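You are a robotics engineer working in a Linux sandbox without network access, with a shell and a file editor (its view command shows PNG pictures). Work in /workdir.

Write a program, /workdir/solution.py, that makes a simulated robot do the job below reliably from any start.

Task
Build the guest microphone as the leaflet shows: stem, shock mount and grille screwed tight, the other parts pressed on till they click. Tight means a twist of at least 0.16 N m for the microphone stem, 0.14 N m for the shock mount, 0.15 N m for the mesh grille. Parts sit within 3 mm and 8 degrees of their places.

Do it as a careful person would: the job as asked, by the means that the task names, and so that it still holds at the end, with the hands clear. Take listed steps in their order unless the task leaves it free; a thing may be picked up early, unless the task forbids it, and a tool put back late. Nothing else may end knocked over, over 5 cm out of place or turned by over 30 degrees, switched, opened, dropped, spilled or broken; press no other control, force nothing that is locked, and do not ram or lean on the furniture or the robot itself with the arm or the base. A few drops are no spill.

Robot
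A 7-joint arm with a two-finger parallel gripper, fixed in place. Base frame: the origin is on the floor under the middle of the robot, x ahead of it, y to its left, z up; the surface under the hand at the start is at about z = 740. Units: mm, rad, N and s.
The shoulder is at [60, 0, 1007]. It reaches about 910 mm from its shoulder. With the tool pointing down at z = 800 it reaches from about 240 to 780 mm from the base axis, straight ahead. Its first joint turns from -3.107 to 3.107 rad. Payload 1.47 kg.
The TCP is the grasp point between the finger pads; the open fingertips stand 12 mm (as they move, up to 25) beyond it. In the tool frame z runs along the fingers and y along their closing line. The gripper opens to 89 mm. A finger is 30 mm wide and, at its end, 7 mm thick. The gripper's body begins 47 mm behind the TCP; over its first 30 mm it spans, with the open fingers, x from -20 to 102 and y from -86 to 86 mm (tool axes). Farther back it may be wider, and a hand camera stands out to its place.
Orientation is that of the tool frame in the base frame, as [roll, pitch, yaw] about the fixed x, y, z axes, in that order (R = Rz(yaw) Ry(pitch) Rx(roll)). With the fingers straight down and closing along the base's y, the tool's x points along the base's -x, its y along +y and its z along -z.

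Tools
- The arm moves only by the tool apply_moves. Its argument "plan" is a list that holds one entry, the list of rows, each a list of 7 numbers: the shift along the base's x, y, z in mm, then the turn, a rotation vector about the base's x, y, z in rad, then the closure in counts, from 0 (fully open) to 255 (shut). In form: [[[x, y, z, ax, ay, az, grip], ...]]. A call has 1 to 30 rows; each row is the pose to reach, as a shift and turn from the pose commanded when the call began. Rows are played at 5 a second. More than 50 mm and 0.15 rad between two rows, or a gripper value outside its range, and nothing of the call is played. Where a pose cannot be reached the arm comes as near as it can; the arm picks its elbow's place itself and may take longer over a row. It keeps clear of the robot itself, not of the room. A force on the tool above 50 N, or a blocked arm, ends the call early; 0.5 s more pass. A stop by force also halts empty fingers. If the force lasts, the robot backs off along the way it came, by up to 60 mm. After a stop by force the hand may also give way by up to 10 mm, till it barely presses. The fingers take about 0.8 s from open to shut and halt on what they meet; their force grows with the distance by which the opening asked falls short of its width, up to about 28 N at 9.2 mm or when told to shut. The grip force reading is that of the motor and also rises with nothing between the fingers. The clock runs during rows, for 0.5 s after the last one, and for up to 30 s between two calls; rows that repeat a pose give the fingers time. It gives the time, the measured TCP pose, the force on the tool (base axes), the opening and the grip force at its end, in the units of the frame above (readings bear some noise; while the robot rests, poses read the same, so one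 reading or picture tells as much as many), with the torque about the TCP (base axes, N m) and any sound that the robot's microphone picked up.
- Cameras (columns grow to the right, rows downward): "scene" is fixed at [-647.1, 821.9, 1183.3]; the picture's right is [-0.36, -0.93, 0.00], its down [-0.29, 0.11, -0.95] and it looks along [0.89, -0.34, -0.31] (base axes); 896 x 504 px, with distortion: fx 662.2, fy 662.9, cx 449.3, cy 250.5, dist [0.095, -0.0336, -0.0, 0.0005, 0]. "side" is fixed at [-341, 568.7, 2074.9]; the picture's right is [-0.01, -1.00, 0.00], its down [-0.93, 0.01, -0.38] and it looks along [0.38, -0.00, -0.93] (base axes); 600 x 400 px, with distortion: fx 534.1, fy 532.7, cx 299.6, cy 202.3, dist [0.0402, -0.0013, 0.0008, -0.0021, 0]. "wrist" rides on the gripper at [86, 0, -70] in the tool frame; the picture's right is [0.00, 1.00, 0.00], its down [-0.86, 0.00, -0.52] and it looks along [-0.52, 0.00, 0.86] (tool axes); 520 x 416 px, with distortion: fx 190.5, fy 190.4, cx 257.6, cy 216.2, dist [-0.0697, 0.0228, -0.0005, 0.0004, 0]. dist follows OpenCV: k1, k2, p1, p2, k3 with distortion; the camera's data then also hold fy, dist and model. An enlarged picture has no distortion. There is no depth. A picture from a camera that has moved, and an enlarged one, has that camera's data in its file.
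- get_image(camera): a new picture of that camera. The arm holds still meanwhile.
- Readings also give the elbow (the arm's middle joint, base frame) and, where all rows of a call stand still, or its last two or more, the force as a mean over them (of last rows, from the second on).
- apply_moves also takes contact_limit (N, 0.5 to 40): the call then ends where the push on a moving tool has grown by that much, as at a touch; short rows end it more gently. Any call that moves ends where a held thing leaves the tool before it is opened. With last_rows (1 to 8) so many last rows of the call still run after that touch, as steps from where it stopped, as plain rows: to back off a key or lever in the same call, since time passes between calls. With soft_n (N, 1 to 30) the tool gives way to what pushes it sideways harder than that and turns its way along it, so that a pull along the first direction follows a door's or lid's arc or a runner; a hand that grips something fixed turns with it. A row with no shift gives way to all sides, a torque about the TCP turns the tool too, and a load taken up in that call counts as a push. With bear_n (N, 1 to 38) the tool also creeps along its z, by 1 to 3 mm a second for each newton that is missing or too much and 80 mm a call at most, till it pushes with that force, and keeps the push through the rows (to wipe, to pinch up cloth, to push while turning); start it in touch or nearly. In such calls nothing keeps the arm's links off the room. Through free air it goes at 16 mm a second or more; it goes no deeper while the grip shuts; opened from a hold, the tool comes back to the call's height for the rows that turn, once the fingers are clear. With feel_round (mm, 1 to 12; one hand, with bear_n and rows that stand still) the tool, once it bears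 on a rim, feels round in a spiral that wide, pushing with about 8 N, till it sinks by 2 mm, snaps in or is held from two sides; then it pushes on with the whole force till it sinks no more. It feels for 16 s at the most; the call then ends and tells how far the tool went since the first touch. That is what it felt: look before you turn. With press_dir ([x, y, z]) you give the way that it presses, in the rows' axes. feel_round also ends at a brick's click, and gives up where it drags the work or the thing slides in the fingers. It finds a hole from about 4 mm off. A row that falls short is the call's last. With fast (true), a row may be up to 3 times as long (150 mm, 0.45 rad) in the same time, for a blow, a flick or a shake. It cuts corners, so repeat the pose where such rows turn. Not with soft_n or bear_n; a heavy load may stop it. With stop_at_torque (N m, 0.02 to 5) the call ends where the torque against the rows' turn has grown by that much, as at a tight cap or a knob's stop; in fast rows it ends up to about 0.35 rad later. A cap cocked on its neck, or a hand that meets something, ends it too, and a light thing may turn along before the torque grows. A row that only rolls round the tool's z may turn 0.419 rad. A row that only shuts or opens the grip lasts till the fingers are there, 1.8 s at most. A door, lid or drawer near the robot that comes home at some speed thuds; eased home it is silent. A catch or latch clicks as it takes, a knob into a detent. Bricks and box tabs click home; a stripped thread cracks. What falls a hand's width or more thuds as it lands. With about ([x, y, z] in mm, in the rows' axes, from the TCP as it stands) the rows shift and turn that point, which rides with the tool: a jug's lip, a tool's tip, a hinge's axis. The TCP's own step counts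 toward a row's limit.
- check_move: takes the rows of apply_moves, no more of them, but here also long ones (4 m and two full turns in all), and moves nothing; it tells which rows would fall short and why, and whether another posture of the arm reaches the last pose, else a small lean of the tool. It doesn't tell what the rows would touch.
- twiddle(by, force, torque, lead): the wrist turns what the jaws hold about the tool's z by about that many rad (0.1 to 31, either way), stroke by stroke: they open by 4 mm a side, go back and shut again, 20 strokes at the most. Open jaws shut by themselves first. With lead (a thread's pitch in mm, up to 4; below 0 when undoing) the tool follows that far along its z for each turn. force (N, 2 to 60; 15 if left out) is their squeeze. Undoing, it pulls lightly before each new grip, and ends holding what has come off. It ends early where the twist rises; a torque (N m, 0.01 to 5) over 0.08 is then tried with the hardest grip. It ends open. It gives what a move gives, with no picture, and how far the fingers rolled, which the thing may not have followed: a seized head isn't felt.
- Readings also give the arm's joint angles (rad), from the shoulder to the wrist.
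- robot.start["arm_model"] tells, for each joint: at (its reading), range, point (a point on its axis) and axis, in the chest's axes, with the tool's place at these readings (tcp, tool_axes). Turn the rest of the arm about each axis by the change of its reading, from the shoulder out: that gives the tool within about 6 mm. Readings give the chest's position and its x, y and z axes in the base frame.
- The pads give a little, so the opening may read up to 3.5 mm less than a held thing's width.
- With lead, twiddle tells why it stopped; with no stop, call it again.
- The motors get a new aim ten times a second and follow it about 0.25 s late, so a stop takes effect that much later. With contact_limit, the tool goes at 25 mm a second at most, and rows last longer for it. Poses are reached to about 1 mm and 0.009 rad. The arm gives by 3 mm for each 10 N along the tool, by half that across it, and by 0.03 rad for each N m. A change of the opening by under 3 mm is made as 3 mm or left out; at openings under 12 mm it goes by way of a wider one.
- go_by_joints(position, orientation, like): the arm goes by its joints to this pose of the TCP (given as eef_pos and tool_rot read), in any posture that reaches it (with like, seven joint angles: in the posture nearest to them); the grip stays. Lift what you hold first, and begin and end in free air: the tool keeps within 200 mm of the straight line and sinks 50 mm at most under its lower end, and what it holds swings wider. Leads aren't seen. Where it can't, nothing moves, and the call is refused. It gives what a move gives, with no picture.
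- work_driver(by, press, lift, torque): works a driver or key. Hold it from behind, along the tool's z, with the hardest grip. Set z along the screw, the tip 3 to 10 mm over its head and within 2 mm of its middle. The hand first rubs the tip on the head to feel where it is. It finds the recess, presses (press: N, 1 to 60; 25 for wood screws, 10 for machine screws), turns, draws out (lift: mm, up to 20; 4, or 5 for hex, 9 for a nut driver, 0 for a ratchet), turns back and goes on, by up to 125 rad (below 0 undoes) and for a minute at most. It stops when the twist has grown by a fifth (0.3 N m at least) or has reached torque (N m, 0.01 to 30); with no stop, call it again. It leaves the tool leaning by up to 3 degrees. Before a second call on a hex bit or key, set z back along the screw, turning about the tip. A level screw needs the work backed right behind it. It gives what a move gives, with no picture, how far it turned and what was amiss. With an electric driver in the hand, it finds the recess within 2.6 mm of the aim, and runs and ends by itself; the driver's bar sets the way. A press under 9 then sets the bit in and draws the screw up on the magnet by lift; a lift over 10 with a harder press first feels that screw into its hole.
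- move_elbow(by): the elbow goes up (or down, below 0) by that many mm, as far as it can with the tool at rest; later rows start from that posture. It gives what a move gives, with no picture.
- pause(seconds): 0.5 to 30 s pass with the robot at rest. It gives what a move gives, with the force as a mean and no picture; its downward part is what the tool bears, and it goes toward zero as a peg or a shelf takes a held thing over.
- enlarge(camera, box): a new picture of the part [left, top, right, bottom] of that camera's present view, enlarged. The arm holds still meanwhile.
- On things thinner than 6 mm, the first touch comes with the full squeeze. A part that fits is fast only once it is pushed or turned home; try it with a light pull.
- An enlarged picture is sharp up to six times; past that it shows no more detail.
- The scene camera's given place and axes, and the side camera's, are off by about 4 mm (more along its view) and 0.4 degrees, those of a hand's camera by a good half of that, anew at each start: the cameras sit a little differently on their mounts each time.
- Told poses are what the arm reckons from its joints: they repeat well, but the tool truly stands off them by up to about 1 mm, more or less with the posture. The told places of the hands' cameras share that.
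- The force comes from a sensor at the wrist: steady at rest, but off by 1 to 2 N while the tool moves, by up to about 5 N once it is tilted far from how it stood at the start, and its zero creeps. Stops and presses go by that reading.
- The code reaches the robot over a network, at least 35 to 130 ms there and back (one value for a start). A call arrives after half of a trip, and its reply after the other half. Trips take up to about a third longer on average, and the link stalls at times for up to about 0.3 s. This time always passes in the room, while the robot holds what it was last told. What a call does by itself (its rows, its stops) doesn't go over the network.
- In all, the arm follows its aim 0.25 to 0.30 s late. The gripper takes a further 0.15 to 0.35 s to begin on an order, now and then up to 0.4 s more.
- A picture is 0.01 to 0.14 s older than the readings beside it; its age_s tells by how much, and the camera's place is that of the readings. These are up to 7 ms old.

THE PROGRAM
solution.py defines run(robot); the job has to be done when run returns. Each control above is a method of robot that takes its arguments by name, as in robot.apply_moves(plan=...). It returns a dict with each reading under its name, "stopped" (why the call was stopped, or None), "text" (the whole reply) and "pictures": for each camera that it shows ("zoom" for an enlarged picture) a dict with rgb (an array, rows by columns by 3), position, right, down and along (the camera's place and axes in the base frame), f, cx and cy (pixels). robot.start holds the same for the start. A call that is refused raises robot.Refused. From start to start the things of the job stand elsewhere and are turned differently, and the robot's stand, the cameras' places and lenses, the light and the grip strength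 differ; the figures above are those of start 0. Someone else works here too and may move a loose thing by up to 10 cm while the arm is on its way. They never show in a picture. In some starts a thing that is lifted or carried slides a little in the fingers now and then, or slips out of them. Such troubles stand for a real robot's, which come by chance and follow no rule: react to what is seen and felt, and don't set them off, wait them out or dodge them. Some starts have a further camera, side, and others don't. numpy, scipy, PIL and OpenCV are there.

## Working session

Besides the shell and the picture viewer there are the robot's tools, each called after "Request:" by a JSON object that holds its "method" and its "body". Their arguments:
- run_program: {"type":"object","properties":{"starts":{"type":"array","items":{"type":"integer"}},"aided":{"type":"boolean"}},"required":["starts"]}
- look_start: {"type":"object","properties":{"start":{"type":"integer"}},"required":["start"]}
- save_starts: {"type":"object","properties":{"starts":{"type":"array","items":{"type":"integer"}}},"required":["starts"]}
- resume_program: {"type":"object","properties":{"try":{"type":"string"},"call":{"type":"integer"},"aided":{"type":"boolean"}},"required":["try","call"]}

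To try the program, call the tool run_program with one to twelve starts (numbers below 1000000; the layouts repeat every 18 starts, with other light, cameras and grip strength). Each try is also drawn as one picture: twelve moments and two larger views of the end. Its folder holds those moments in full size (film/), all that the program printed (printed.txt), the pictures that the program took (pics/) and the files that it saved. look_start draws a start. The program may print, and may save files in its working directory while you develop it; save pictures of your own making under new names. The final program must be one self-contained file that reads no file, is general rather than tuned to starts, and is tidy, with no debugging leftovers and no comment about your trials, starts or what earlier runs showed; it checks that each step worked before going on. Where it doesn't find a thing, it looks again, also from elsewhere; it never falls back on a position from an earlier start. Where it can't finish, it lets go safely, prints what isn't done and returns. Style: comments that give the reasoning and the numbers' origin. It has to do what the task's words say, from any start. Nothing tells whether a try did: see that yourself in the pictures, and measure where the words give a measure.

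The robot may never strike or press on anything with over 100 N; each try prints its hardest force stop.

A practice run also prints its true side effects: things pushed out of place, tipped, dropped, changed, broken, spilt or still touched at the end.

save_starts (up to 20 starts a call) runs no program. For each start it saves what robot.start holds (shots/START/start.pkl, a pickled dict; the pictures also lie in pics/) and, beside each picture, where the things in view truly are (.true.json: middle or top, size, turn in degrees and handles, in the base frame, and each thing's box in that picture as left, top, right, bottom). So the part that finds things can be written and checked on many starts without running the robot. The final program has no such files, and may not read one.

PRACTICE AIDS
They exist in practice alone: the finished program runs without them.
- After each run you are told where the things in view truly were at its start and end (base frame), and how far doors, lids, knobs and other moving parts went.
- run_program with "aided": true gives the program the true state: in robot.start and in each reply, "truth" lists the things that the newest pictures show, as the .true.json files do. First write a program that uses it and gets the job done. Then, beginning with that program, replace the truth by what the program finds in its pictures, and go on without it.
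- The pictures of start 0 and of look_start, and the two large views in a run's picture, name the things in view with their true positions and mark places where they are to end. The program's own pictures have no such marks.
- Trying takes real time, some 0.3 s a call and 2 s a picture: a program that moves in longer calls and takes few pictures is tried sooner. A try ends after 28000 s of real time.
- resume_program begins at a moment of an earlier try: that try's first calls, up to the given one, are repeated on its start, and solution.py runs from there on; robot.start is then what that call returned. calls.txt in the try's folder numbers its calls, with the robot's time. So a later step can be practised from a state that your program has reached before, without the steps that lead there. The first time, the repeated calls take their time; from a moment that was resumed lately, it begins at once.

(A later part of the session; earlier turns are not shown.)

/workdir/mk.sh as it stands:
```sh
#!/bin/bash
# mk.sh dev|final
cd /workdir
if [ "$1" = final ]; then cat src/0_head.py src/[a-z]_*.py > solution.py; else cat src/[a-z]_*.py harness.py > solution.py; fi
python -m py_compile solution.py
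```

```bash
cd /workdir && cat src/e_eyes.py harness.py
```

```text
# ----------------------------------------------------------------------------------------------
# Looking for things with the hand's camera
# ----------------------------------------------------------------------------------------------

LEAST_MERIT = 0.75  # seen closely, a part in its true pose scores 0.95 to 1.6
LEAST_SUPPORT = 0.25  # edges found: 0.35 to 0.8 of a thing that is there, under 0.2 of one gone
LEVEL_SPREAD = np.array([1, 1, 0, 0, 0, 0.015])  # of a thing that rests flat: x, y and heading


class Eyes:
    def __init__(self, robot, arm, room):
        self.robot, self.arm, self.room = robot, arm, room
        self.lens = robot.start["pictures"]["wrist"]
        self.mounting = inv(arm.tool) @ camera_pose(self.lens)  # as told, in the tool frame
        self.correction = None  # of that, once it has been measured
        self.tint = None
        self.surveys = 0
        # The board shows in the first pictures well enough to tell where to look closer.
        patch = green_patch([View(picture) for picture in robot.start["pictures"].values()])
        ahead = np.arctan2(arm.tool[1, 3], arm.tool[0, 3])
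        under_hand = turned(UP, ahead - np.pi / 2) @ pose((0, 500, TABLE_Z))
        room.board.pose = patch[0] if patch else under_hand

    def take(self, box):
        """An enlarged picture, with the gripper blanked out."""
        reply = self.robot.enlarge(camera="wrist", box=[float(side) for side in box])
        view = View(reply["pictures"]["zoom"], self.tint)
        if self.correction is not None:
            view.frame = view.frame @ self.correction
        pieces = [carry(self.arm.tool, piece) for piece in gripper_pieces(self.arm.opening)]
        view.logs = blanked(view, view.logs, pieces)
        return view

    def zoom(self, point, radius):
        """A picture of a ball round a point."""
        lens, (rows, columns) = self.lens, self.lens["rgb"].shape[:2]
        seen = carry(inv(self.arm.tool @ self.mounting), point[None])[0]
        depth = max(seen[2], 30)
        ray = np.clip(seen[:2] / depth, -1.3, 1.3)
        bend = 1 + lens["dist"][0] * (ray @ ray) + lens["dist"][1] * (ray @ ray) ** 2
        middle = np.array([lens["cx"], lens["cy"]]) + lens["f"] * ray * bend
        # Off the axis a ball's picture is stretched; past six times there is no more detail.
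        half = max(lens["f"] * radius / depth * np.sqrt(1 + ray @ ray), rows / 12)
        half = min(half, rows / 2) * np.array([columns / rows, 1])
        middle = np.clip(middle, half, np.array([columns, rows]) - half)
        return self.take([*(middle - half), *(middle + half)])

    def sweep(self):
        """Wide pictures of the board from three stations; each sweep turns the hand otherwise."""
        arm, (rows, columns) = self.arm, self.lens["rgb"].shape[:2]
        turn = (0, 0.7, -0.7, 1.5, -1.5)[self.surveys % 5]
        self.surveys += 1
        # With the camera on the far side and a lean of 0.2 rad, the picture above the fingers
        # spans the table from its near edge to the leaflet.
        hand = turned(EX, 0.2) @ turned(UP, turn - np.pi / 2) @ HAND_DOWN
        views = []
        for along in (-170, 0, 170):
            offsets = grid([0, -40, 40], [0, -50, 50], [0, 60])
            stations = self.room.board.pose @ pose(offsets + (along, -60, SAFE_Z + 20 - TABLE_Z))
            paths = arm.ranked((stations @ hand)[:, None], arm.moving_points(), 20,
                               merits=-length(offsets))
            if arm.go_to_first(paths) is not None:
                views += [self.take([left * columns, 0, (left + 0.59) * columns, 0.59 * rows])
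                          for left in (0, 0.41)]
        return views

    def find_board(self):
        """Sweeps till the pictures hold the whole board, and gives them."""
        board = self.room.board
        for _ in range(6):
            views = self.sweep()
            patch = green_patch(views) if views else None
            if patch is None:
                board.pose = turned(UP, 1.0) @ board.pose  # look further round the robot
                continue
            moved = length(place_of(patch[0]) - place_of(board.pose))
            board.pose = patch[0]
            if moved < 100 and np.abs(patch[1] - BOARD_SIZE).max() < 40:
                self.tint = np.median(np.concatenate([view.tones[view.green] for view in views]), 0)
                for view in views:
                    view.tint = self.tint
                return views
        raise Setback("the work board is not in sight")

    def spot(self, thing, views, allowed):
        search = Search(thing, views, self.room, left_out=self.room.known(but=[thing]))
        if thing.blob:
            offsets = grid(*[[-0.5, 0, 0.5]] * 2, [0]) * thing.blob
            guesses = search.guesses(search.places(allowed), offsets)
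        else:  # too large to make a patch of its own: try it everywhere
            guesses = search.guesses([np.zeros(3)], MAP[::7, ::7][allowed[::7, ::7]])
        merit, found = search.best(guesses)
        thing.pose = found if merit > 0.65 * LEAST_MERIT else None

    def survey(self):
        """Finds anew all that is loose on and round the board."""
        room = self.room
        views = self.find_board()
        loose = [part for part in room.parts if part not in room.built and part is not self.arm.held]
        for thing in [room.foot, room.leaflet, *loose]:
            thing.pose = None
        room.follow_foot()
        cells = room.on_board(MAP)
        near = room.beyond_board(MAP) < 220
        self.spot(room.foot, views, near)
        room.follow_foot()
        if room.foot.pose is None:
            raise Setback("the microphone foot is not in sight")
        self.spot(room.leaflet, views, (np.abs(cells[..., :2] - (0, 310)) < (250, 130)).all(2))
        # Large and plainly coloured parts go first, so that they can't be taken for the others.
        screen = room.parts[-1]
        for part in sorted(loose, key=lambda part: (part is not screen, part.twist > 0, -part.blob)):
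            self.spot(part, views, near)
            if part is screen and screen.pose is not None and room.holder.pose is None:
                room.holder.pose = screen.pose
        self.map_clutter(views)
        if self.correction is None:
            self.calibrate(views)

    def map_clutter(self, views):
        """Marks the cells that no picture shows as bare table or board, or as a known thing."""
        room = self.room
        bare = [blanked(view, view.likeness[..., [BOARD, WOOD]].max(2), hulls_of(room.known()))
                for view in views]
        maps = from_above(views, bare, TABLE_Z)
        unknown = np.isfinite(maps).any(0) & (np.nan_to_num(maps).max(0) < 0.25)
        unknown &= room.on_board(MAP)[..., 1] > -BOARD_SIZE[1] / 2  # nearer lies the floor
        # What is under 20 mm wide is a shadow or a fringe.
        unknown = cv2.morphologyEx(unknown.astype(np.uint8), cv2.MORPH_OPEN, np.ones((5, 5), np.uint8))
        room.clutter = cv2.distanceTransform(1 - unknown, cv2.DIST_L2, 5).clip(0, 250) * CELL

    def calibrate(self, far_views):
        """Measures how the camera sits on the hand: the foot must be in one place in the far
        pictures, and in near ones with the hand rolled all round."""
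        arm, room, foot = self.arm, self.room, self.room.foot
        views = list(far_views)
        outward = np.arctan2(foot.centre[1], foot.centre[0])
        for roll in (0.8, 2.3, -0.8, -2.3):
            stations = (pose(foot.centre + np.outer((145, 200, 260), UP))
                        @ turned(UP, outward + np.pi + roll) @ HAND_DOWN)
            paths = arm.ranked(stations[:, None], arm.moving_points(), 25, merits=(40, 20, 0))
            if arm.go_to_first(paths) is not None:
                views.append(self.zoom(foot.centre, 95))
        # The data sheet puts the camera's seat within about 2.5 mm and 0.005 rad.
        _, self.correction = fit_edges(foot, views, 5 * LEVEL_SPREAD, room.known(but=[foot]),
                                       (5, 4, 3, 2, 2, 1.3, 1.3), [2.5] * 3 + [0.005] * 3)
        room.follow_foot()
        for thing in [room.board, *room.known(but=[foot, room.holder, *room.built])]:
            spread = 5 * LEVEL_SPREAD if thing is room.board else thing.shake
            fit_edges(thing, far_views, spread, room.known(but=[thing]))

    def close_views(self, thing):
        """Pictures of a thing from three sides, from as near as the arm can safely come."""
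        arm, centre, radius = self.arm, thing.centre, thing.shape.radius
        across = np.cross(unit(centre * (1, 1, 0)), UP)
        hands = (turned(across, np.array([0, 0.45]))[:, None] @ turned(UP, full_circle(12))
                 @ HAND_DOWN).reshape(-1, 4, 4)
        # Where in the picture the thing shall be (above the fingers), and how far off.
        aims = unit(grid([-0.45, 0, 0.45], [-0.6, -0.3, 0], [1]))
        aims = np.concatenate([aims * (distance + 1.2 * radius) for distance in (160, 260)])
        places = centre - carry(hands @ self.mounting, aims)
        tools = shifted(hands[:, None], places).reshape(-1, 4, 4)
        sights = place_of(tools @ self.mounting) - centre
        lines = centre + sights[:, None] * np.linspace(0.15, 1, 18)[:, None]
        openness = self.room.distance(lines, ignore=[thing, arm.held]).min(1).clip(0, 25)
        # From about 30 degrees off the vertical both a part's top and its side show.
        merits = openness - length(sights) / 25 - 30 * np.abs(np.arccos(unit(sights)[:, 2]) - 0.52)
        views = []
        for _ in range(3):
            apart = np.min([length(unit(sights) - unit(view.eye - centre)) for view in views]
                           + [np.full(len(tools), 0.7)], axis=0)
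            paths = arm.ranked(tools[:, None], arm.moving_points(), 25, merits=merits + 50 * apart)
            if arm.go_to_first(paths) is not None:
                views.append(self.zoom(centre, radius + 20))
        return views

    def inspect(self, part):
        """Takes a close look where the part is believed to be; tells whether it is there."""
        views = self.close_views(part)
        if not views:
            return False
        search = Search(part, views, self.room)
        guesses = search.guesses([part.centre], grid(*[[-7, 0, 7]] * 2, [0]))
        merit, found = search.best([part.pose, *guesses])
        if found is not None:  # the two ends of a part can look much alike
            flipped = found @ pose(2 * part.shape.centre) @ turned(EY, np.pi)
            merit, found = search.best([found, search.shaken(flipped)])
        if merit > LEAST_MERIT:
            part.pose = found
        return merit > LEAST_MERIT

    def locate(self, part):
        for attempt in range(4):
            if attempt or part.pose is None:
                self.survey()
            if part.pose is not None and self.inspect(part):
                return
        raise Setback("it is nowhere in sight")

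    def check(self, thing, view, spread):
        """Corrects a thing's pose from one picture; tells whether the thing is there."""
        trial = Thing(thing.name, thing.shape, pose=thing.pose)
        support, _ = fit_edges(trial, [view], spread, self.room.known(but=[thing]))
        if support > LEAST_SUPPORT:
            thing.pose = trial.pose
        return support > LEAST_SUPPORT

    def check_hold(self, views):
        """Corrects the held part's pose in the fingers, where it may slide and swing between the
        pads but hardly move across them."""
        arm = self.arm
        trial, frames = Thing(arm.held.name, arm.held.shape, pose=arm.hold), []
        for view in views:
            frames.append(view.frame)
            view.frame = inv(arm.tool) @ view.frame
        support, _ = fit_edges(trial, views, (2.5, 0.4, 2.5, 0.004, 0.05, 0.004))
        for view, frame in zip(views, frames):
            view.frame = frame
        if support > LEAST_SUPPORT:
            arm.hold = trial.pose
            arm.held.pose = arm.tool @ arm.hold
        return support > LEAST_SUPPORT
# development wrapper: logs calls, fits and truth
import time as _t, traceback as _tb, os as _os, pickle as _pk
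_log=open('log.txt','w',buffering=1); _truth={}; _B=[None]; _n=[0]; _last=[None]; _views=[]
np.set_printoptions(precision=2,suppress=True,linewidth=200)
def L(*a): print(*a,file=_log)
class _Proxy:
    def __init__(s,r):
        s._r=r; s.start=r.start; s.Refused=r.Refused; s._note(r.start)
    def _note(s,r):
        for t in r.get('truth') or []: _truth[t['name']]=t
    def __getattr__(s,name):
        f=getattr(s._r,name)
        def g(**k):
            _n[0]+=1
            try: r=f(**k)
            except Exception as e: L(f'  #{_n[0]} {name} REFUSED {e}'); raise
            s._note(r)
            if name=='apply_moves':
                rows=k['plan'][0]; o={a:b for a,b in k.items() if a!='plan'}
                L(f"  #{_n[0]} t={r['time_s']} n={len(rows)} {np.array(rows[-1])} {o or ''} -> {r['eef_pos']} w={r['gripper_width']} F={r['force']} Mz={r['moment'][2]} q={np.array(r['joint angles'])} {r.get('heard') or ''} {(r['stopped'] or '')[:90]}")
            elif name=='check_move':
                if 'every row' not in r['text']: L(f'  #{_n[0]} check {r["text"][:200]}')
            elif name=='enlarge': _last[0]=r['pictures']['zoom']['rgb']
            return r
        return g
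def _err(t):
    tr=_truth.get(t.name)
    if t.pose is None: return f'{t.name} None'
    s=f'{t.name} c={t.centre.round(1)} tilt={np.degrees(tilt_of(t.pose)):.1f}'
    if tr: s+=f" err={(t.centre-tr['centre']).round(1)} true tilt={tr['tilt']}"
    if t.name in('microphone foot','pop screen'): s+=f" yaw={np.degrees(heading_of(t.pose)):.1f}/{tr and tr['yaw']}"
    return s
def _draw(view,things,tag):
    im=(255*(view.rgb[:,:,::-1]/255)**0.75).astype(np.uint8).copy()
    im[~np.isfinite(view.logs[...,0])]//=2
    for t in things:
        if t.pose is None: continue
        c=visible_edges(t,view,_B[0].room.known(but=[t]))
        for u in view.pixels(carry(t.pose,t.shape.edges[c])):
            if np.abs(u).max()<5000: cv2.circle(im,tuple((u*8).round().astype(int)),6,(0,0,255),-1,cv2.LINE_AA,3)
    _os.makedirs('o',exist_ok=True); cv2.imwrite(f'o/{view.n:04d}_{tag}.jpg',im)
def _wrap(cls,name,after=None,before=True):
    f=getattr(cls,name)
    def g(self,*a,**k):
        if before: L(f"{name} {a[0].name if a and hasattr(a[0],'name') else ''} cpu={_t.process_time():.0f}")
        try: r=f(self,*a,**k)
        except Setback as e:
            if before: L(f'SETBACK in {name}: {e}')
            raise
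        if after: after(self,r,*a,**k)
        return r
    setattr(cls,name,g)
_sup=[0]; _fe=fit_edges
def fit_edges(*a,**k):
    r=_fe(*a,**k); _sup[0]=r[0]; return r
_merit=[0]
def _a(s,r,*a): r.rgb=_last[0]; r.n=_n[0]; _views.append(r); del _views[:-12]
_wrap(Eyes,'take',_a,False)
def _a(s,r,*a): _merit[0]=r[0]
_wrap(Search,'best',_a,False)
def _a(s,r,t,*a): L(f'  spot {_merit[0]:.2f}',_err(t))
_wrap(Eyes,'spot',_a,False)
def _a(s,r):
    for t in s.room.known(): L('  =',_err(t))
    L('  correction',step_between(np.eye(4),s.correction)*[1,1,1,1e3,1e3,1e3])
    for v in _views[-10:]: _draw(v,s.room.known(),'survey')
    cv2.imwrite(f'o/{_n[0]:04d}_clutter.jpg',(s.room.clutter.clip(0,60)*4).astype(np.uint8))
_wrap(Eyes,'survey',_a)
def _a(s,r,t):
    L(f'  inspect {r} {_merit[0]:.2f}',_err(t))
    for v in _views[-3:]: _draw(v,[t],'inspect')
_wrap(Eyes,'inspect',_a)
def _a(s,r,t,v,*a): L(f'  check {r} {_sup[0]:.2f} pic {v.n}',_err(t)); _draw(v,[t]+([s.arm.held] if s.arm.held else []),'check')
_wrap(Eyes,'check',_a,False)
_ch=Eyes.check_hold
def _g(s,vs):
    h=s.arm.hold; r=_ch(s,vs); L(f'  hold {r} {_sup[0]:.2f} pic {vs[0].n} moved {step_between(h,s.arm.hold)*[1,1,1,57,57,57]}',_err(s.arm.held))
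    for v in vs: _draw(v,[s.arm.held],'hold')
    return r
Eyes.check_hold=_g
def _a(s,r,p): L(f'  approach slant={180-np.degrees(tilt_of(r[1])):.0f} lean={180-np.degrees(tilt_of(r[0])):.0f} hold={place_of(r[1])}')
_wrap(Builder,'approach',_a)
def _a(s,r,p): L(f'  inserted over_seat={s.over_seat(p):.1f}')
_wrap(Builder,'insert',_a)
for _m in ('pick','park','screw','press','back_off','advance'): _wrap(Builder,_m)
def _a(s,r,*a): _B[0]=s
_wrap(Builder,'__init__',_a,False)
_run=run
def run(robot):
    t0=_t.time()
    try: _run(_Proxy(robot))
    except Exception: L(_tb.format_exc()); print('CRASH',_tb.format_exc()[-300:])
    L(f'END calls={_n[0]} real={_t.time()-t0:.0f} cpu={_t.process_time():.0f}')
```

```bash
cd /workdir && cat src/f_job.py
```

```text
# ----------------------------------------------------------------------------------------------
# The job
# ----------------------------------------------------------------------------------------------

STANDOFF = 70.0  # the hand stops this far back from a grip, to look once more
HOVER = 45.0  # from this far over its entry, a held part does not hide what it goes on
ROLL_LIMIT = 2.7  # strokes stay 0.35 rad short of the last joint's stops
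# Angles between the fingers and a part's axis, the handiest first. Over 0 the camera is towards
# the part's top; at 65 a lying part is taken with little lean, and stood up with the hand clear.
SLANTS = np.radians([0, -10, -20, -30, 15, 30, 40, 65, 78, 90, -90, 115, 140, 155])


def holds_of(part):
    """Poses that the part may have in the tool frame, each with the width between the pads."""
    for width, waist in ((part.width, part.waist), *part.other_grips):
        for slant, reach, higher in product(SLANTS, (12, 8.5, 5), (0, 4)):
            hold = (pose(UP * (tip_reach(width) - reach)) @ turned(EY, np.pi - slant)
                    @ pose(-UP * (waist + higher)) @ turned(UP, np.pi / 2))
            if part.shape.distance(hold, hand_points(width + 3), 5).min() > 0.5:
                yield hold, width


def alike(part, frame):
    """The poses in which the part looks as it does in this one."""
    if part.spins > 2:  # let one of them have its x level, as a grip from straight above has
        level = np.cross(UP, axis_of(frame)) @ frame[:3, :3]
        frame = frame @ turned(UP, np.arctan2(level[1], level[0]))
    return frame @ turned(UP, full_circle(part.spins))


def backed(tools, distances):
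    """Each tool pose, drawn back along its fingers by each of the distances."""
    return tools[:, None] @ pose(-np.outer(distances, UP))


def raised(tools, heights):
    return shifted(tools[:, None], np.outer(heights, UP))


def open_hand(width, gap):
    """The hand opened round a width, as far forward as its tips come when they shut on it."""
    opening = width + 2 * gap
    return hand_points(opening) + UP * max(0, tip_reach(width) - tip_reach(opening))


class Builder:
    def __init__(self, robot):
        self.room = Room()
        self.arm = Arm(robot, self.room)
        self.eyes = Eyes(robot, self.arm, self.room)

    # Planning

    def grip_paths(self, part, hold, width, gap):
        """Ways down to the part for this hold, each ending with the lift."""
        tools = alike(part, part.pose) @ inv(hold)
        paths = np.concatenate([backed(tools, (STANDOFF, 40, 15, 0)), raised(tools, [STANDOFF])], 1)
        lean = np.pi - tilt_of(tools)
        return self.arm.ranked(paths[lean < 0.9], open_hand(width, gap), 0.7 * gap,
                               merits=-20 * lean[lean < 0.9])

    def seat_paths(self, part, hold, width):
        """Ways down to the part's place for this hold, each ending with the retreat."""
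        tools = alike(part, self.room.home(part)) @ pose(UP * part.rest) @ inv(hold)
        paths = np.concatenate([raised(tools, (part.entry - part.rest + HOVER, 20, 0)),
                                backed(tools, (30, STANDOFF))], 1)
        return self.arm.ranked(paths, open_hand(width, 5), 2.0, ignore=[part])

    def parking_paths(self, part, hold, width):
        """Ways to set the part down on free board: upright if the hold allows that, else lying
        with its top away from the robot, which is how it is best taken up again."""
        room = self.room
        spots = carry(room.board.pose, grid(np.arange(-240, 241, 40), np.arange(-80, 81, 40), [25]))
        air = room.distance(spots, ignore=[part], horizon=80)
        reach = length(spots[:, :2] - self.arm.kinematics.points[0, :2])
        merits = air.clip(0, 80) / 2 - np.abs(reach - 480) / 10
        best = [index for index in np.argsort(-merits) if air[index] > part.shape.radius + 8][:12]
        spots, merits = spots[best], merits[best]
        outward = pose(spots, np.outer(np.arctan2(spots[:, 1], spots[:, 0]), UP))[:, None]
        lying = turned(UP, np.linspace(-1.5, 1.5, 7)) @ turned(EY, np.pi / 2)
        both_ways_up = lying[:, None] @ turned(UP, np.array([0.5, -0.5]) * np.pi)
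        for turns in (turned(UP, full_circle(16)), both_ways_up):
            poses = room.settled(part.shape, outward @ stances(part.shape, turns))
            tools = poses.reshape(-1, 4, 4) @ inv(hold)
            paths = np.concatenate([raised(tools, (STANDOFF, 30, 0)), backed(tools, [STANDOFF])], 1)
            paths = self.arm.ranked(paths, open_hand(width, 5), 6, ignore=[part],
                                    merits=np.repeat(merits, poses.shape[1]))
            if len(paths):
                break
        return paths

    def approach(self, part):
        """Opens the hand and brings it before the part, with the handiest hold that can put the
        part on, or else with one that can set it down better. Gives the grip's pose."""
        arm = self.arm
        for onward, gap, (hold, width) in product((self.seat_paths, self.parking_paths), (8, 4),
                                                  holds_of(part)):
            paths = self.grip_paths(part, hold, width, gap)
            if len(paths) and len(onward(part, hold, width)):
                arm.set_opening(width + 2 * gap)
                path = arm.go_to_first(paths)
                if path is not None:
                    return path[3], hold, width
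        raise Setback("the hand can't get at it")

    # Taking and leaving

    def pick(self, part):
        arm, eyes = self.arm, self.eyes
        grip, hold, width = self.approach(part)
        part.pose = grip @ hold
        if not eyes.check(part, eyes.zoom(part.centre, part.shape.radius + 10),
                          (0.7, 0.7, 0.2, 0.005, 0.005, 0.01)):
            raise Setback("it is no longer where it was")
        grip = part.pose @ inv(hold)
        arm.slide(grip @ pose(-UP * (STANDOFF - 10)))
        arm.feel(grip @ pose(-UP * 6))
        if length(place_of(arm.tool) - place_of(grip)) > 9:
            raise Setback("the fingers touched something on the way down")
        arm.feel(grip, pace=2.5)
        arm.set_opening(part.squeeze)
        # The pads give by up to 3.5 mm, and the foam is squeezed by as much.
        if not width - 5 < arm.opening < width + 2.5:
            raise Setback(f"the fingers closed to {arm.opening:.0f} mm instead of on it")
        # The pads have centred it, but along them it is where it was seen.
        off = step_between(hold, inv(arm.tool) @ part.pose) * (1, 0, 1, 0, 1, 0)
        arm.held, arm.hold, arm.held_width = part, stepped(hold, off), width
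        arm.slide(shifted(arm.tool, UP * 30))

    def let_go(self, gap=5):
        """Opens the fingers and draws them back along their length."""
        arm = self.arm
        width = arm.held_width if arm.held else arm.opening
        arm.held = None
        arm.set_opening(width + 2 * gap)
        arm.slide(arm.tool @ pose(-UP * STANDOFF))

    def park(self, part):
        """Sets the held part down on the board."""
        arm = self.arm
        path = arm.go_to_first(self.parking_paths(part, arm.hold, arm.held_width))
        if path is None:
            raise Setback("there is no room to set it down")
        place = path[2] @ arm.hold
        self.eyes.check_hold([self.eyes.zoom(part.centre, part.shape.radius + 10)])
        tool = place @ inv(arm.hold)
        arm.slide(shifted(tool, UP * (STANDOFF - 10)))
        if not arm.feel(shifted(tool, UP * 8)):
            arm.feel(shifted(tool, -UP * 6), pace=1.5)
        if arm.tool[2, 3] > tool[2, 3] + 15:
            raise Setback("something is in the way where it was to be set down")
        self.let_go()

    # Putting a part on

    def sight_seat(self, part, whole_foot):
        """Measures, in the same pictures, the held part and what it is to go on. Gives the pose
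        in which the part is home."""
        room, eyes = self.room, self.eyes
        home = room.home(part)
        mouth = place_of(home) + UP * part.entry
        ends = np.stack([mouth, place_of(part.pose)])
        views = [eyes.zoom(ends.mean(0), length(ends[1] - ends[0]) / 3 + 32)]
        if whole_foot:
            if not eyes.check(room.foot, eyes.zoom(room.foot.centre, 100), 2 * LEVEL_SPREAD):
                room.foot.pose = None
                raise Setback("the foot is no longer where it was")
            room.follow_foot()
            views.append(eyes.zoom(part.centre, part.shape.radius + 10))
        if not eyes.check_hold(views):
            raise Setback("it does not sit in the fingers as it was taken")
        # The nearest edges tell best where the mouth is: shift the foot to agree with them.
        below = [thing for thing in room.built if np.allclose(thing.seat[:2], part.seat[:2])]
        nearest = below[-1] if below else room.foot
        before = nearest.pose
        if eyes.check(nearest, views[0], (0.5, 0.5, 0, 0, 0, 0)) and below:
            room.foot.pose = shifted(room.foot.pose, place_of(nearest.pose) - place_of(before))
        room.follow_foot()
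        homes = alike(part, room.home(part))
        return homes[np.argmin(length(step_between(part.pose, homes)[:, 3:]))]

    def over_seat(self, part):
        """How far the part's underside is above its place."""
        return part.pose[2, 3] - self.room.home(part)[2, 3]

    def insert(self, part):
        """Lowers the held part onto its stud or into its socket, as far as it goes by itself."""
        arm = self.arm
        if arm.go_to_first(self.seat_paths(part, arm.hold, arm.held_width)) is None:
            raise Setback("there is no way to its place")
        for height, whole_foot in ((12, True), (3, False)):
            tool = self.sight_seat(part, whole_foot) @ inv(arm.hold)
            arm.slide(shifted(tool, UP * (part.entry + height)))
        arm.slide(shifted(tool, UP * (part.entry + 3)))  # once more, to take up the arm's play
        arm.feel(shifted(tool, -UP * 2), pace=1.5)
        if part.squeeze and self.over_seat(part) < part.entry:
            return  # the squeezed foam binds on the grille, and slides on once it is let go
        if self.over_seat(part) > part.rest + 2.5 and part.spins > 2:
            arm.play(np.zeros((3, 6)), bear_n=8, feel_round=4, press_dir=[0, 0, -1])
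        if self.over_seat(part) > part.rest + 2.5:
            raise Setback("it did not go on")

    def come_over(self, part, opening, tips, short):
        """Brings the fingers down along the axis of a part that is on its place, till their tips
        are short of a height over its underside. Gives the tool's pose at that height."""
        arm = self.arm
        place = place_of(self.room.home(part)) + UP * (self.over_seat(part) + tips + tip_reach(opening))
        tools = pose(place, np.outer(full_circle(16), UP)) @ HAND_DOWN
        arm.set_opening(opening)
        paths = arm.ranked(raised(tools, (STANDOFF, 30, short)), hand_points(opening), 2, [part])
        path = arm.go_to_first(paths)
        if path is None:
            raise Setback("the hand can't get over it")
        self.confirm(part, 6)
        return shifted(path[-1], -UP * short)

    def confirm(self, part, slack):
        """Checks in a picture that the part is on its place, to within a slack (mm) in height."""
        view = self.eyes.zoom(part.centre, part.shape.radius + 10)
        if not self.eyes.check(part, view, (0.5, 0.5, 3, 0.01, 0.01, 0.01)):
            raise Setback("it is not to be seen on its place")
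        if not self.is_on(part, slack + part.entry * bool(part.squeeze and slack > 3)):
            raise Setback("it does not sit on its place")

    def is_on(self, part, slack):
        off = place_of(part.pose) - place_of(self.room.home(part))
        return length(off[:2]) < 3 and abs(off[2]) < slack + part.rest * (slack > 3) and tilt_of(part.pose) < 0.12

    # Making it fast

    def free_roll(self, part):
        """The widest range of the last joint through which the hand can roll where it is."""
        arm = self.arm
        angles = np.linspace(-ROLL_LIMIT, ROLL_LIMIT, 37)
        tools = arm.tool @ turned(UP, angles - arm.joints[6])
        joints = np.tile(arm.joints, (len(angles), 1))
        free = arm.gaps(tools, joints, hand_points(part.width + 10), [part])[0].min(1) > 2
        here = np.argmin(np.abs(angles - arm.joints[6]))
        run = angles[free & (np.cumsum(~free) == np.cumsum(~free)[here])]
        if len(run) < 6:
            raise Setback("there is no room to turn it")
        return run[0], run[-1]

    def roll(self, angle, pace, lead=0.0, **options):
        """Rolls the hand clockwise, following a thread down; tells whether a stop ended that."""
        count = int(np.ceil(abs(angle) / pace))
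        angles = np.arange(1, count + 1) / count * angle
        return self.arm.play(np.outer(angles, [0, 0, -lead / (2 * np.pi), 0, 0, -1]), **options)

    def screw(self, part):
        """Turns the part home, stroke by stroke, and on till the twist is well over the mark."""
        arm = self.arm
        tips = part.waist - 12
        if arm.held and tilt_of(arm.hold) > np.pi - 0.1:
            arm.held = None
        else:
            if arm.held:
                self.let_go()
            if arm.feel(self.come_over(part, part.width + 12, tips + 1, 0)):
                raise Setback("the fingers touched something on the way down")
        first, last = self.free_roll(part)
        turned_by, creep, twists = 0.0, 0, [0.0]
        while turned_by < 32:  # it takes three turns
            arm.set_opening(part.width + 10)
            while arm.joints[6] > first + 0.15:
                self.roll(max(first - arm.joints[6], -2.9), 0.4)
            part.pose = shifted(self.room.home(part), UP * part.lead * max(0, 3 - turned_by / (2 * np.pi)))
            place = place_of(part.pose) + UP * (tips + tip_reach(part.width))
            arm.slide(pose(place, UP * (heading_of(arm.tool) + np.pi)) @ HAND_DOWN)
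            unloaded = arm.reply["moment"][2]
            arm.set_opening(0)
            if abs(arm.opening - part.width) > 4:
                raise Setback("it is not between the fingers")
            while arm.joints[6] < last - 0.1:
                start = arm.joints[6]
                if creep:  # the twist rises over a third of a radian, up to a hard stop
                    self.roll(0.035, 1, part.lead)
                    creep -= 1
                elif self.roll(min(last - start, 2.9, max(15 - turned_by, 2.9)), 0.4 if turned_by < 12.5 else 0.1,
                               part.lead, stop_at_torque=0.08):
                    creep = 8
                turned_by += arm.joints[6] - start
                twists.append(arm.reply["moment"][2] - unloaded)
                if twists[-1] > 0.07:
                    creep = 4
                # Readings scatter by about 0.02 N m, hence two of them and the third to spare.
                if min(twists[-2:]) > 1.35 * part.twist or twists[-1] > 2.5 * part.twist:
                    self.let_go()
                    return
        raise Setback("it turns without getting tight")

    def bear_down(self):
        """Presses ever harder, up to the most that a push fit needs; tells whether it clicked."""
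        arm, clicks = self.arm, self.arm.clicks
        for force in (6, 12, 18, 24, 31):
            if arm.play(np.zeros((7, 6)), bear_n=force, soft_n=1) or arm.clicks > clicks:
                break
        arm.play(np.zeros((5, 6)), bear_n=1, soft_n=1)
        return arm.clicks > clicks

    def press(self, part):
        """Presses the part home: in the grip if that is firm and from above, else, or if it
        slides in the grip, with the fingertips."""
        arm = self.arm
        if arm.held:
            firm = not part.squeeze and tilt_of(arm.hold) > np.pi - 0.1
            arm.held = None
            clicked = firm and self.bear_down()
            self.let_go()
            if clicked:
                return
        # Between the tips there is room for the body's pin.
        tool = self.come_over(part, min(14, part.width - 4), part.crown, 4)
        depth = self.over_seat(part)
        if not arm.feel(shifted(tool, UP * 5)):
            arm.feel(shifted(tool, -UP * (depth + 2)), pace=1.5)
        clicked = self.bear_down()
        arm.slide(shifted(arm.tool, UP * STANDOFF))
        if not clicked:
            raise Setback("it did not click")

    # The whole

    def advance(self, part):
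        """Takes the part as far as it can be taken in one go; tells whether it is home."""
        arm = self.arm
        if self.room.foot.pose is None:
            self.eyes.survey()
        if not arm.held:
            self.eyes.locate(part)
            if not self.is_on(part, 6):
                self.pick(part)
        if arm.held:
            if not len(self.seat_paths(part, arm.hold, arm.held_width)):
                self.park(part)
                return False
            self.insert(part)
        if part.twist:
            self.screw(part)
        else:
            self.press(part)
        part.pose = self.room.home(part)
        self.confirm(part, 2.5)
        return True

    def back_off(self):
        """Gets clear after a setback, with the part if it is still held."""
        arm = self.arm
        if arm.held:
            arm.feel(shifted(arm.tool, UP * 50), force=10)
        else:
            arm.set_opening(arm.opening + 12)
            arm.feel(arm.tool @ pose(-UP * STANDOFF), force=10)

    def install(self, part):
        for _ in range(8):
            try:
                if self.advance(part):
                    self.room.built.append(part)
                    self.room.follow_foot()
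                    return
            except Setback as setback:
                print(f"{part.name}: {setback}")
                self.back_off()
        raise Setback(f"the {part.name} could not be put on")


def run(robot):
    builder = Builder(robot)
    try:
        for part in builder.room.parts:
            builder.install(part)
    except Setback as setback:
        print(f"Stopped: {setback}.")
    missing = [part.name for part in builder.room.parts if part not in builder.room.built]
    print(f"Not done: {', '.join(missing)}." if missing else "The microphone is built.")
```

```bash
cd /workdir && ./mk.sh dev
```

```text
(no output)
```

Request:
{"method": "run_program", "body": {"starts": [0,11], "aided": true}}

```text
start 0: the program ran to its end; ended at 348 s after 226 calls; force stops 0; side effects: none; picture: runs/021_start0/film.png
truly, at the start (base frame, mm): microphone stem middle [41.0, 680.0, 759.0], turned -1.0 degrees; shock mount middle [-55.0, 522.0, 765.0], turned -155.0 degrees; microphone body middle [64.0, 468.0, 767.0], turned 21.0 degrees; microphone capsule middle [233.0, 404.0, 757.0], turned -137.0 degrees; mesh grille middle [377.0, 409.0, 769.0], turned -71.0 degrees; foam cover middle [268.0, 308.0, 775.0], turned 138.0 degrees; pop screen middle [4.0, 739.0, 857.0], turned -45.0 degrees; green work board middle [138.0, 534.0, 751.0], turned -45.0 degrees; microphone foot middle [166.0, 562.0, 763.0], turned -45.0 degrees
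truly, at the end (base frame, mm): microphone stem middle [185.0, 543.0, 799.0], turned -6.0 degrees; shock mount middle [185.0, 543.0, 846.0], turned 174.0 degrees; microphone body middle [186.0, 542.0, 891.0], turned 177.0 degrees; microphone capsule middle [232.0, 404.0, 757.0], turned -137.0 degrees; mesh grille middle [377.0, 410.0, 769.0], turned -71.0 degrees; foam cover middle [268.0, 308.0, 775.0], turned 138.0 degrees; pop screen middle [3.0, 739.0, 857.0], turned -45.0 degrees; microphone foot middle [166.0, 563.0, 763.0], turned -45.0 degrees; green work board middle [138.0, 534.0, 751.0], turned -45.0 degrees; guest microphone leaflet middle [358.0, 812.0, 873.0], turned -50.0 degrees
microphone stem: the hand met something
microphone stem: the foot is no longer where it was
microphone body: the hand met something
Stopped: the hand met something.
Not done: microphone body, microphone capsule, mesh grille, foam cover, pop screen.

start 11: the program ran to its end; ended at 769 s after 634 calls; force stops 0; side effects: none; picture: runs/021_start11/film.png
truly, at the start (base frame, mm): microphone stem middle [366.0, 98.0, 759.0], turned 115.0 degrees; shock mount middle [325.0, 308.0, 768.0], turned 18.0 degrees; microphone body middle [438.0, -56.0, 767.0], turned -46.0 degrees; microphone capsule middle [302.0, 102.0, 757.0], turned 140.0 degrees; mesh grille middle [528.0, -114.0, 769.0], turned -18.0 degrees; foam cover middle [400.0, -174.0, 775.0], turned 100.0 degrees; pop screen middle [475.0, 320.0, 857.0], turned -90.0 degrees; microphone foot middle [465.0, 80.0, 763.0], turned -90.0 degrees; green work board middle [425.0, 80.0, 751.0], turned -90.0 degrees
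truly, at the end (base frame, mm): microphone stem middle [466.0, 51.0, 799.0], turned -36.0 degrees; shock mount middle [466.0, 51.0, 846.0], turned -9.0 degrees; microphone body middle [466.0, 51.0, 890.0], turned -37.0 degrees; microphone capsule middle [466.0, 51.0, 940.0], turned 133.0 degrees; mesh grille middle [466.0, 51.0, 945.0], turned 9.0 degrees; foam cover middle [466.0, 51.0, 955.0], turned 100.0 degrees; pop screen middle [476.0, 320.0, 857.0], turned -90.0 degrees; microphone foot middle [467.0, 79.0, 763.0], turned -90.0 degrees; green work board middle [426.0, 80.0, 751.0], turned -90.0 degrees
foam cover: it slipped out of the fingers
foam cover: the microphone foot is not in sight
foam cover: the microphone foot is not in sight
foam cover: the microphone foot is not in sight
foam cover: the microphone foot is not in sight
foam cover: the microphone foot is not in sight
foam cover: the microphone foot is not in sight
foam cover: the microphone foot is not in sight
Stopped: the foam cover could not be put on.
Not done: foam cover, pop screen.
```

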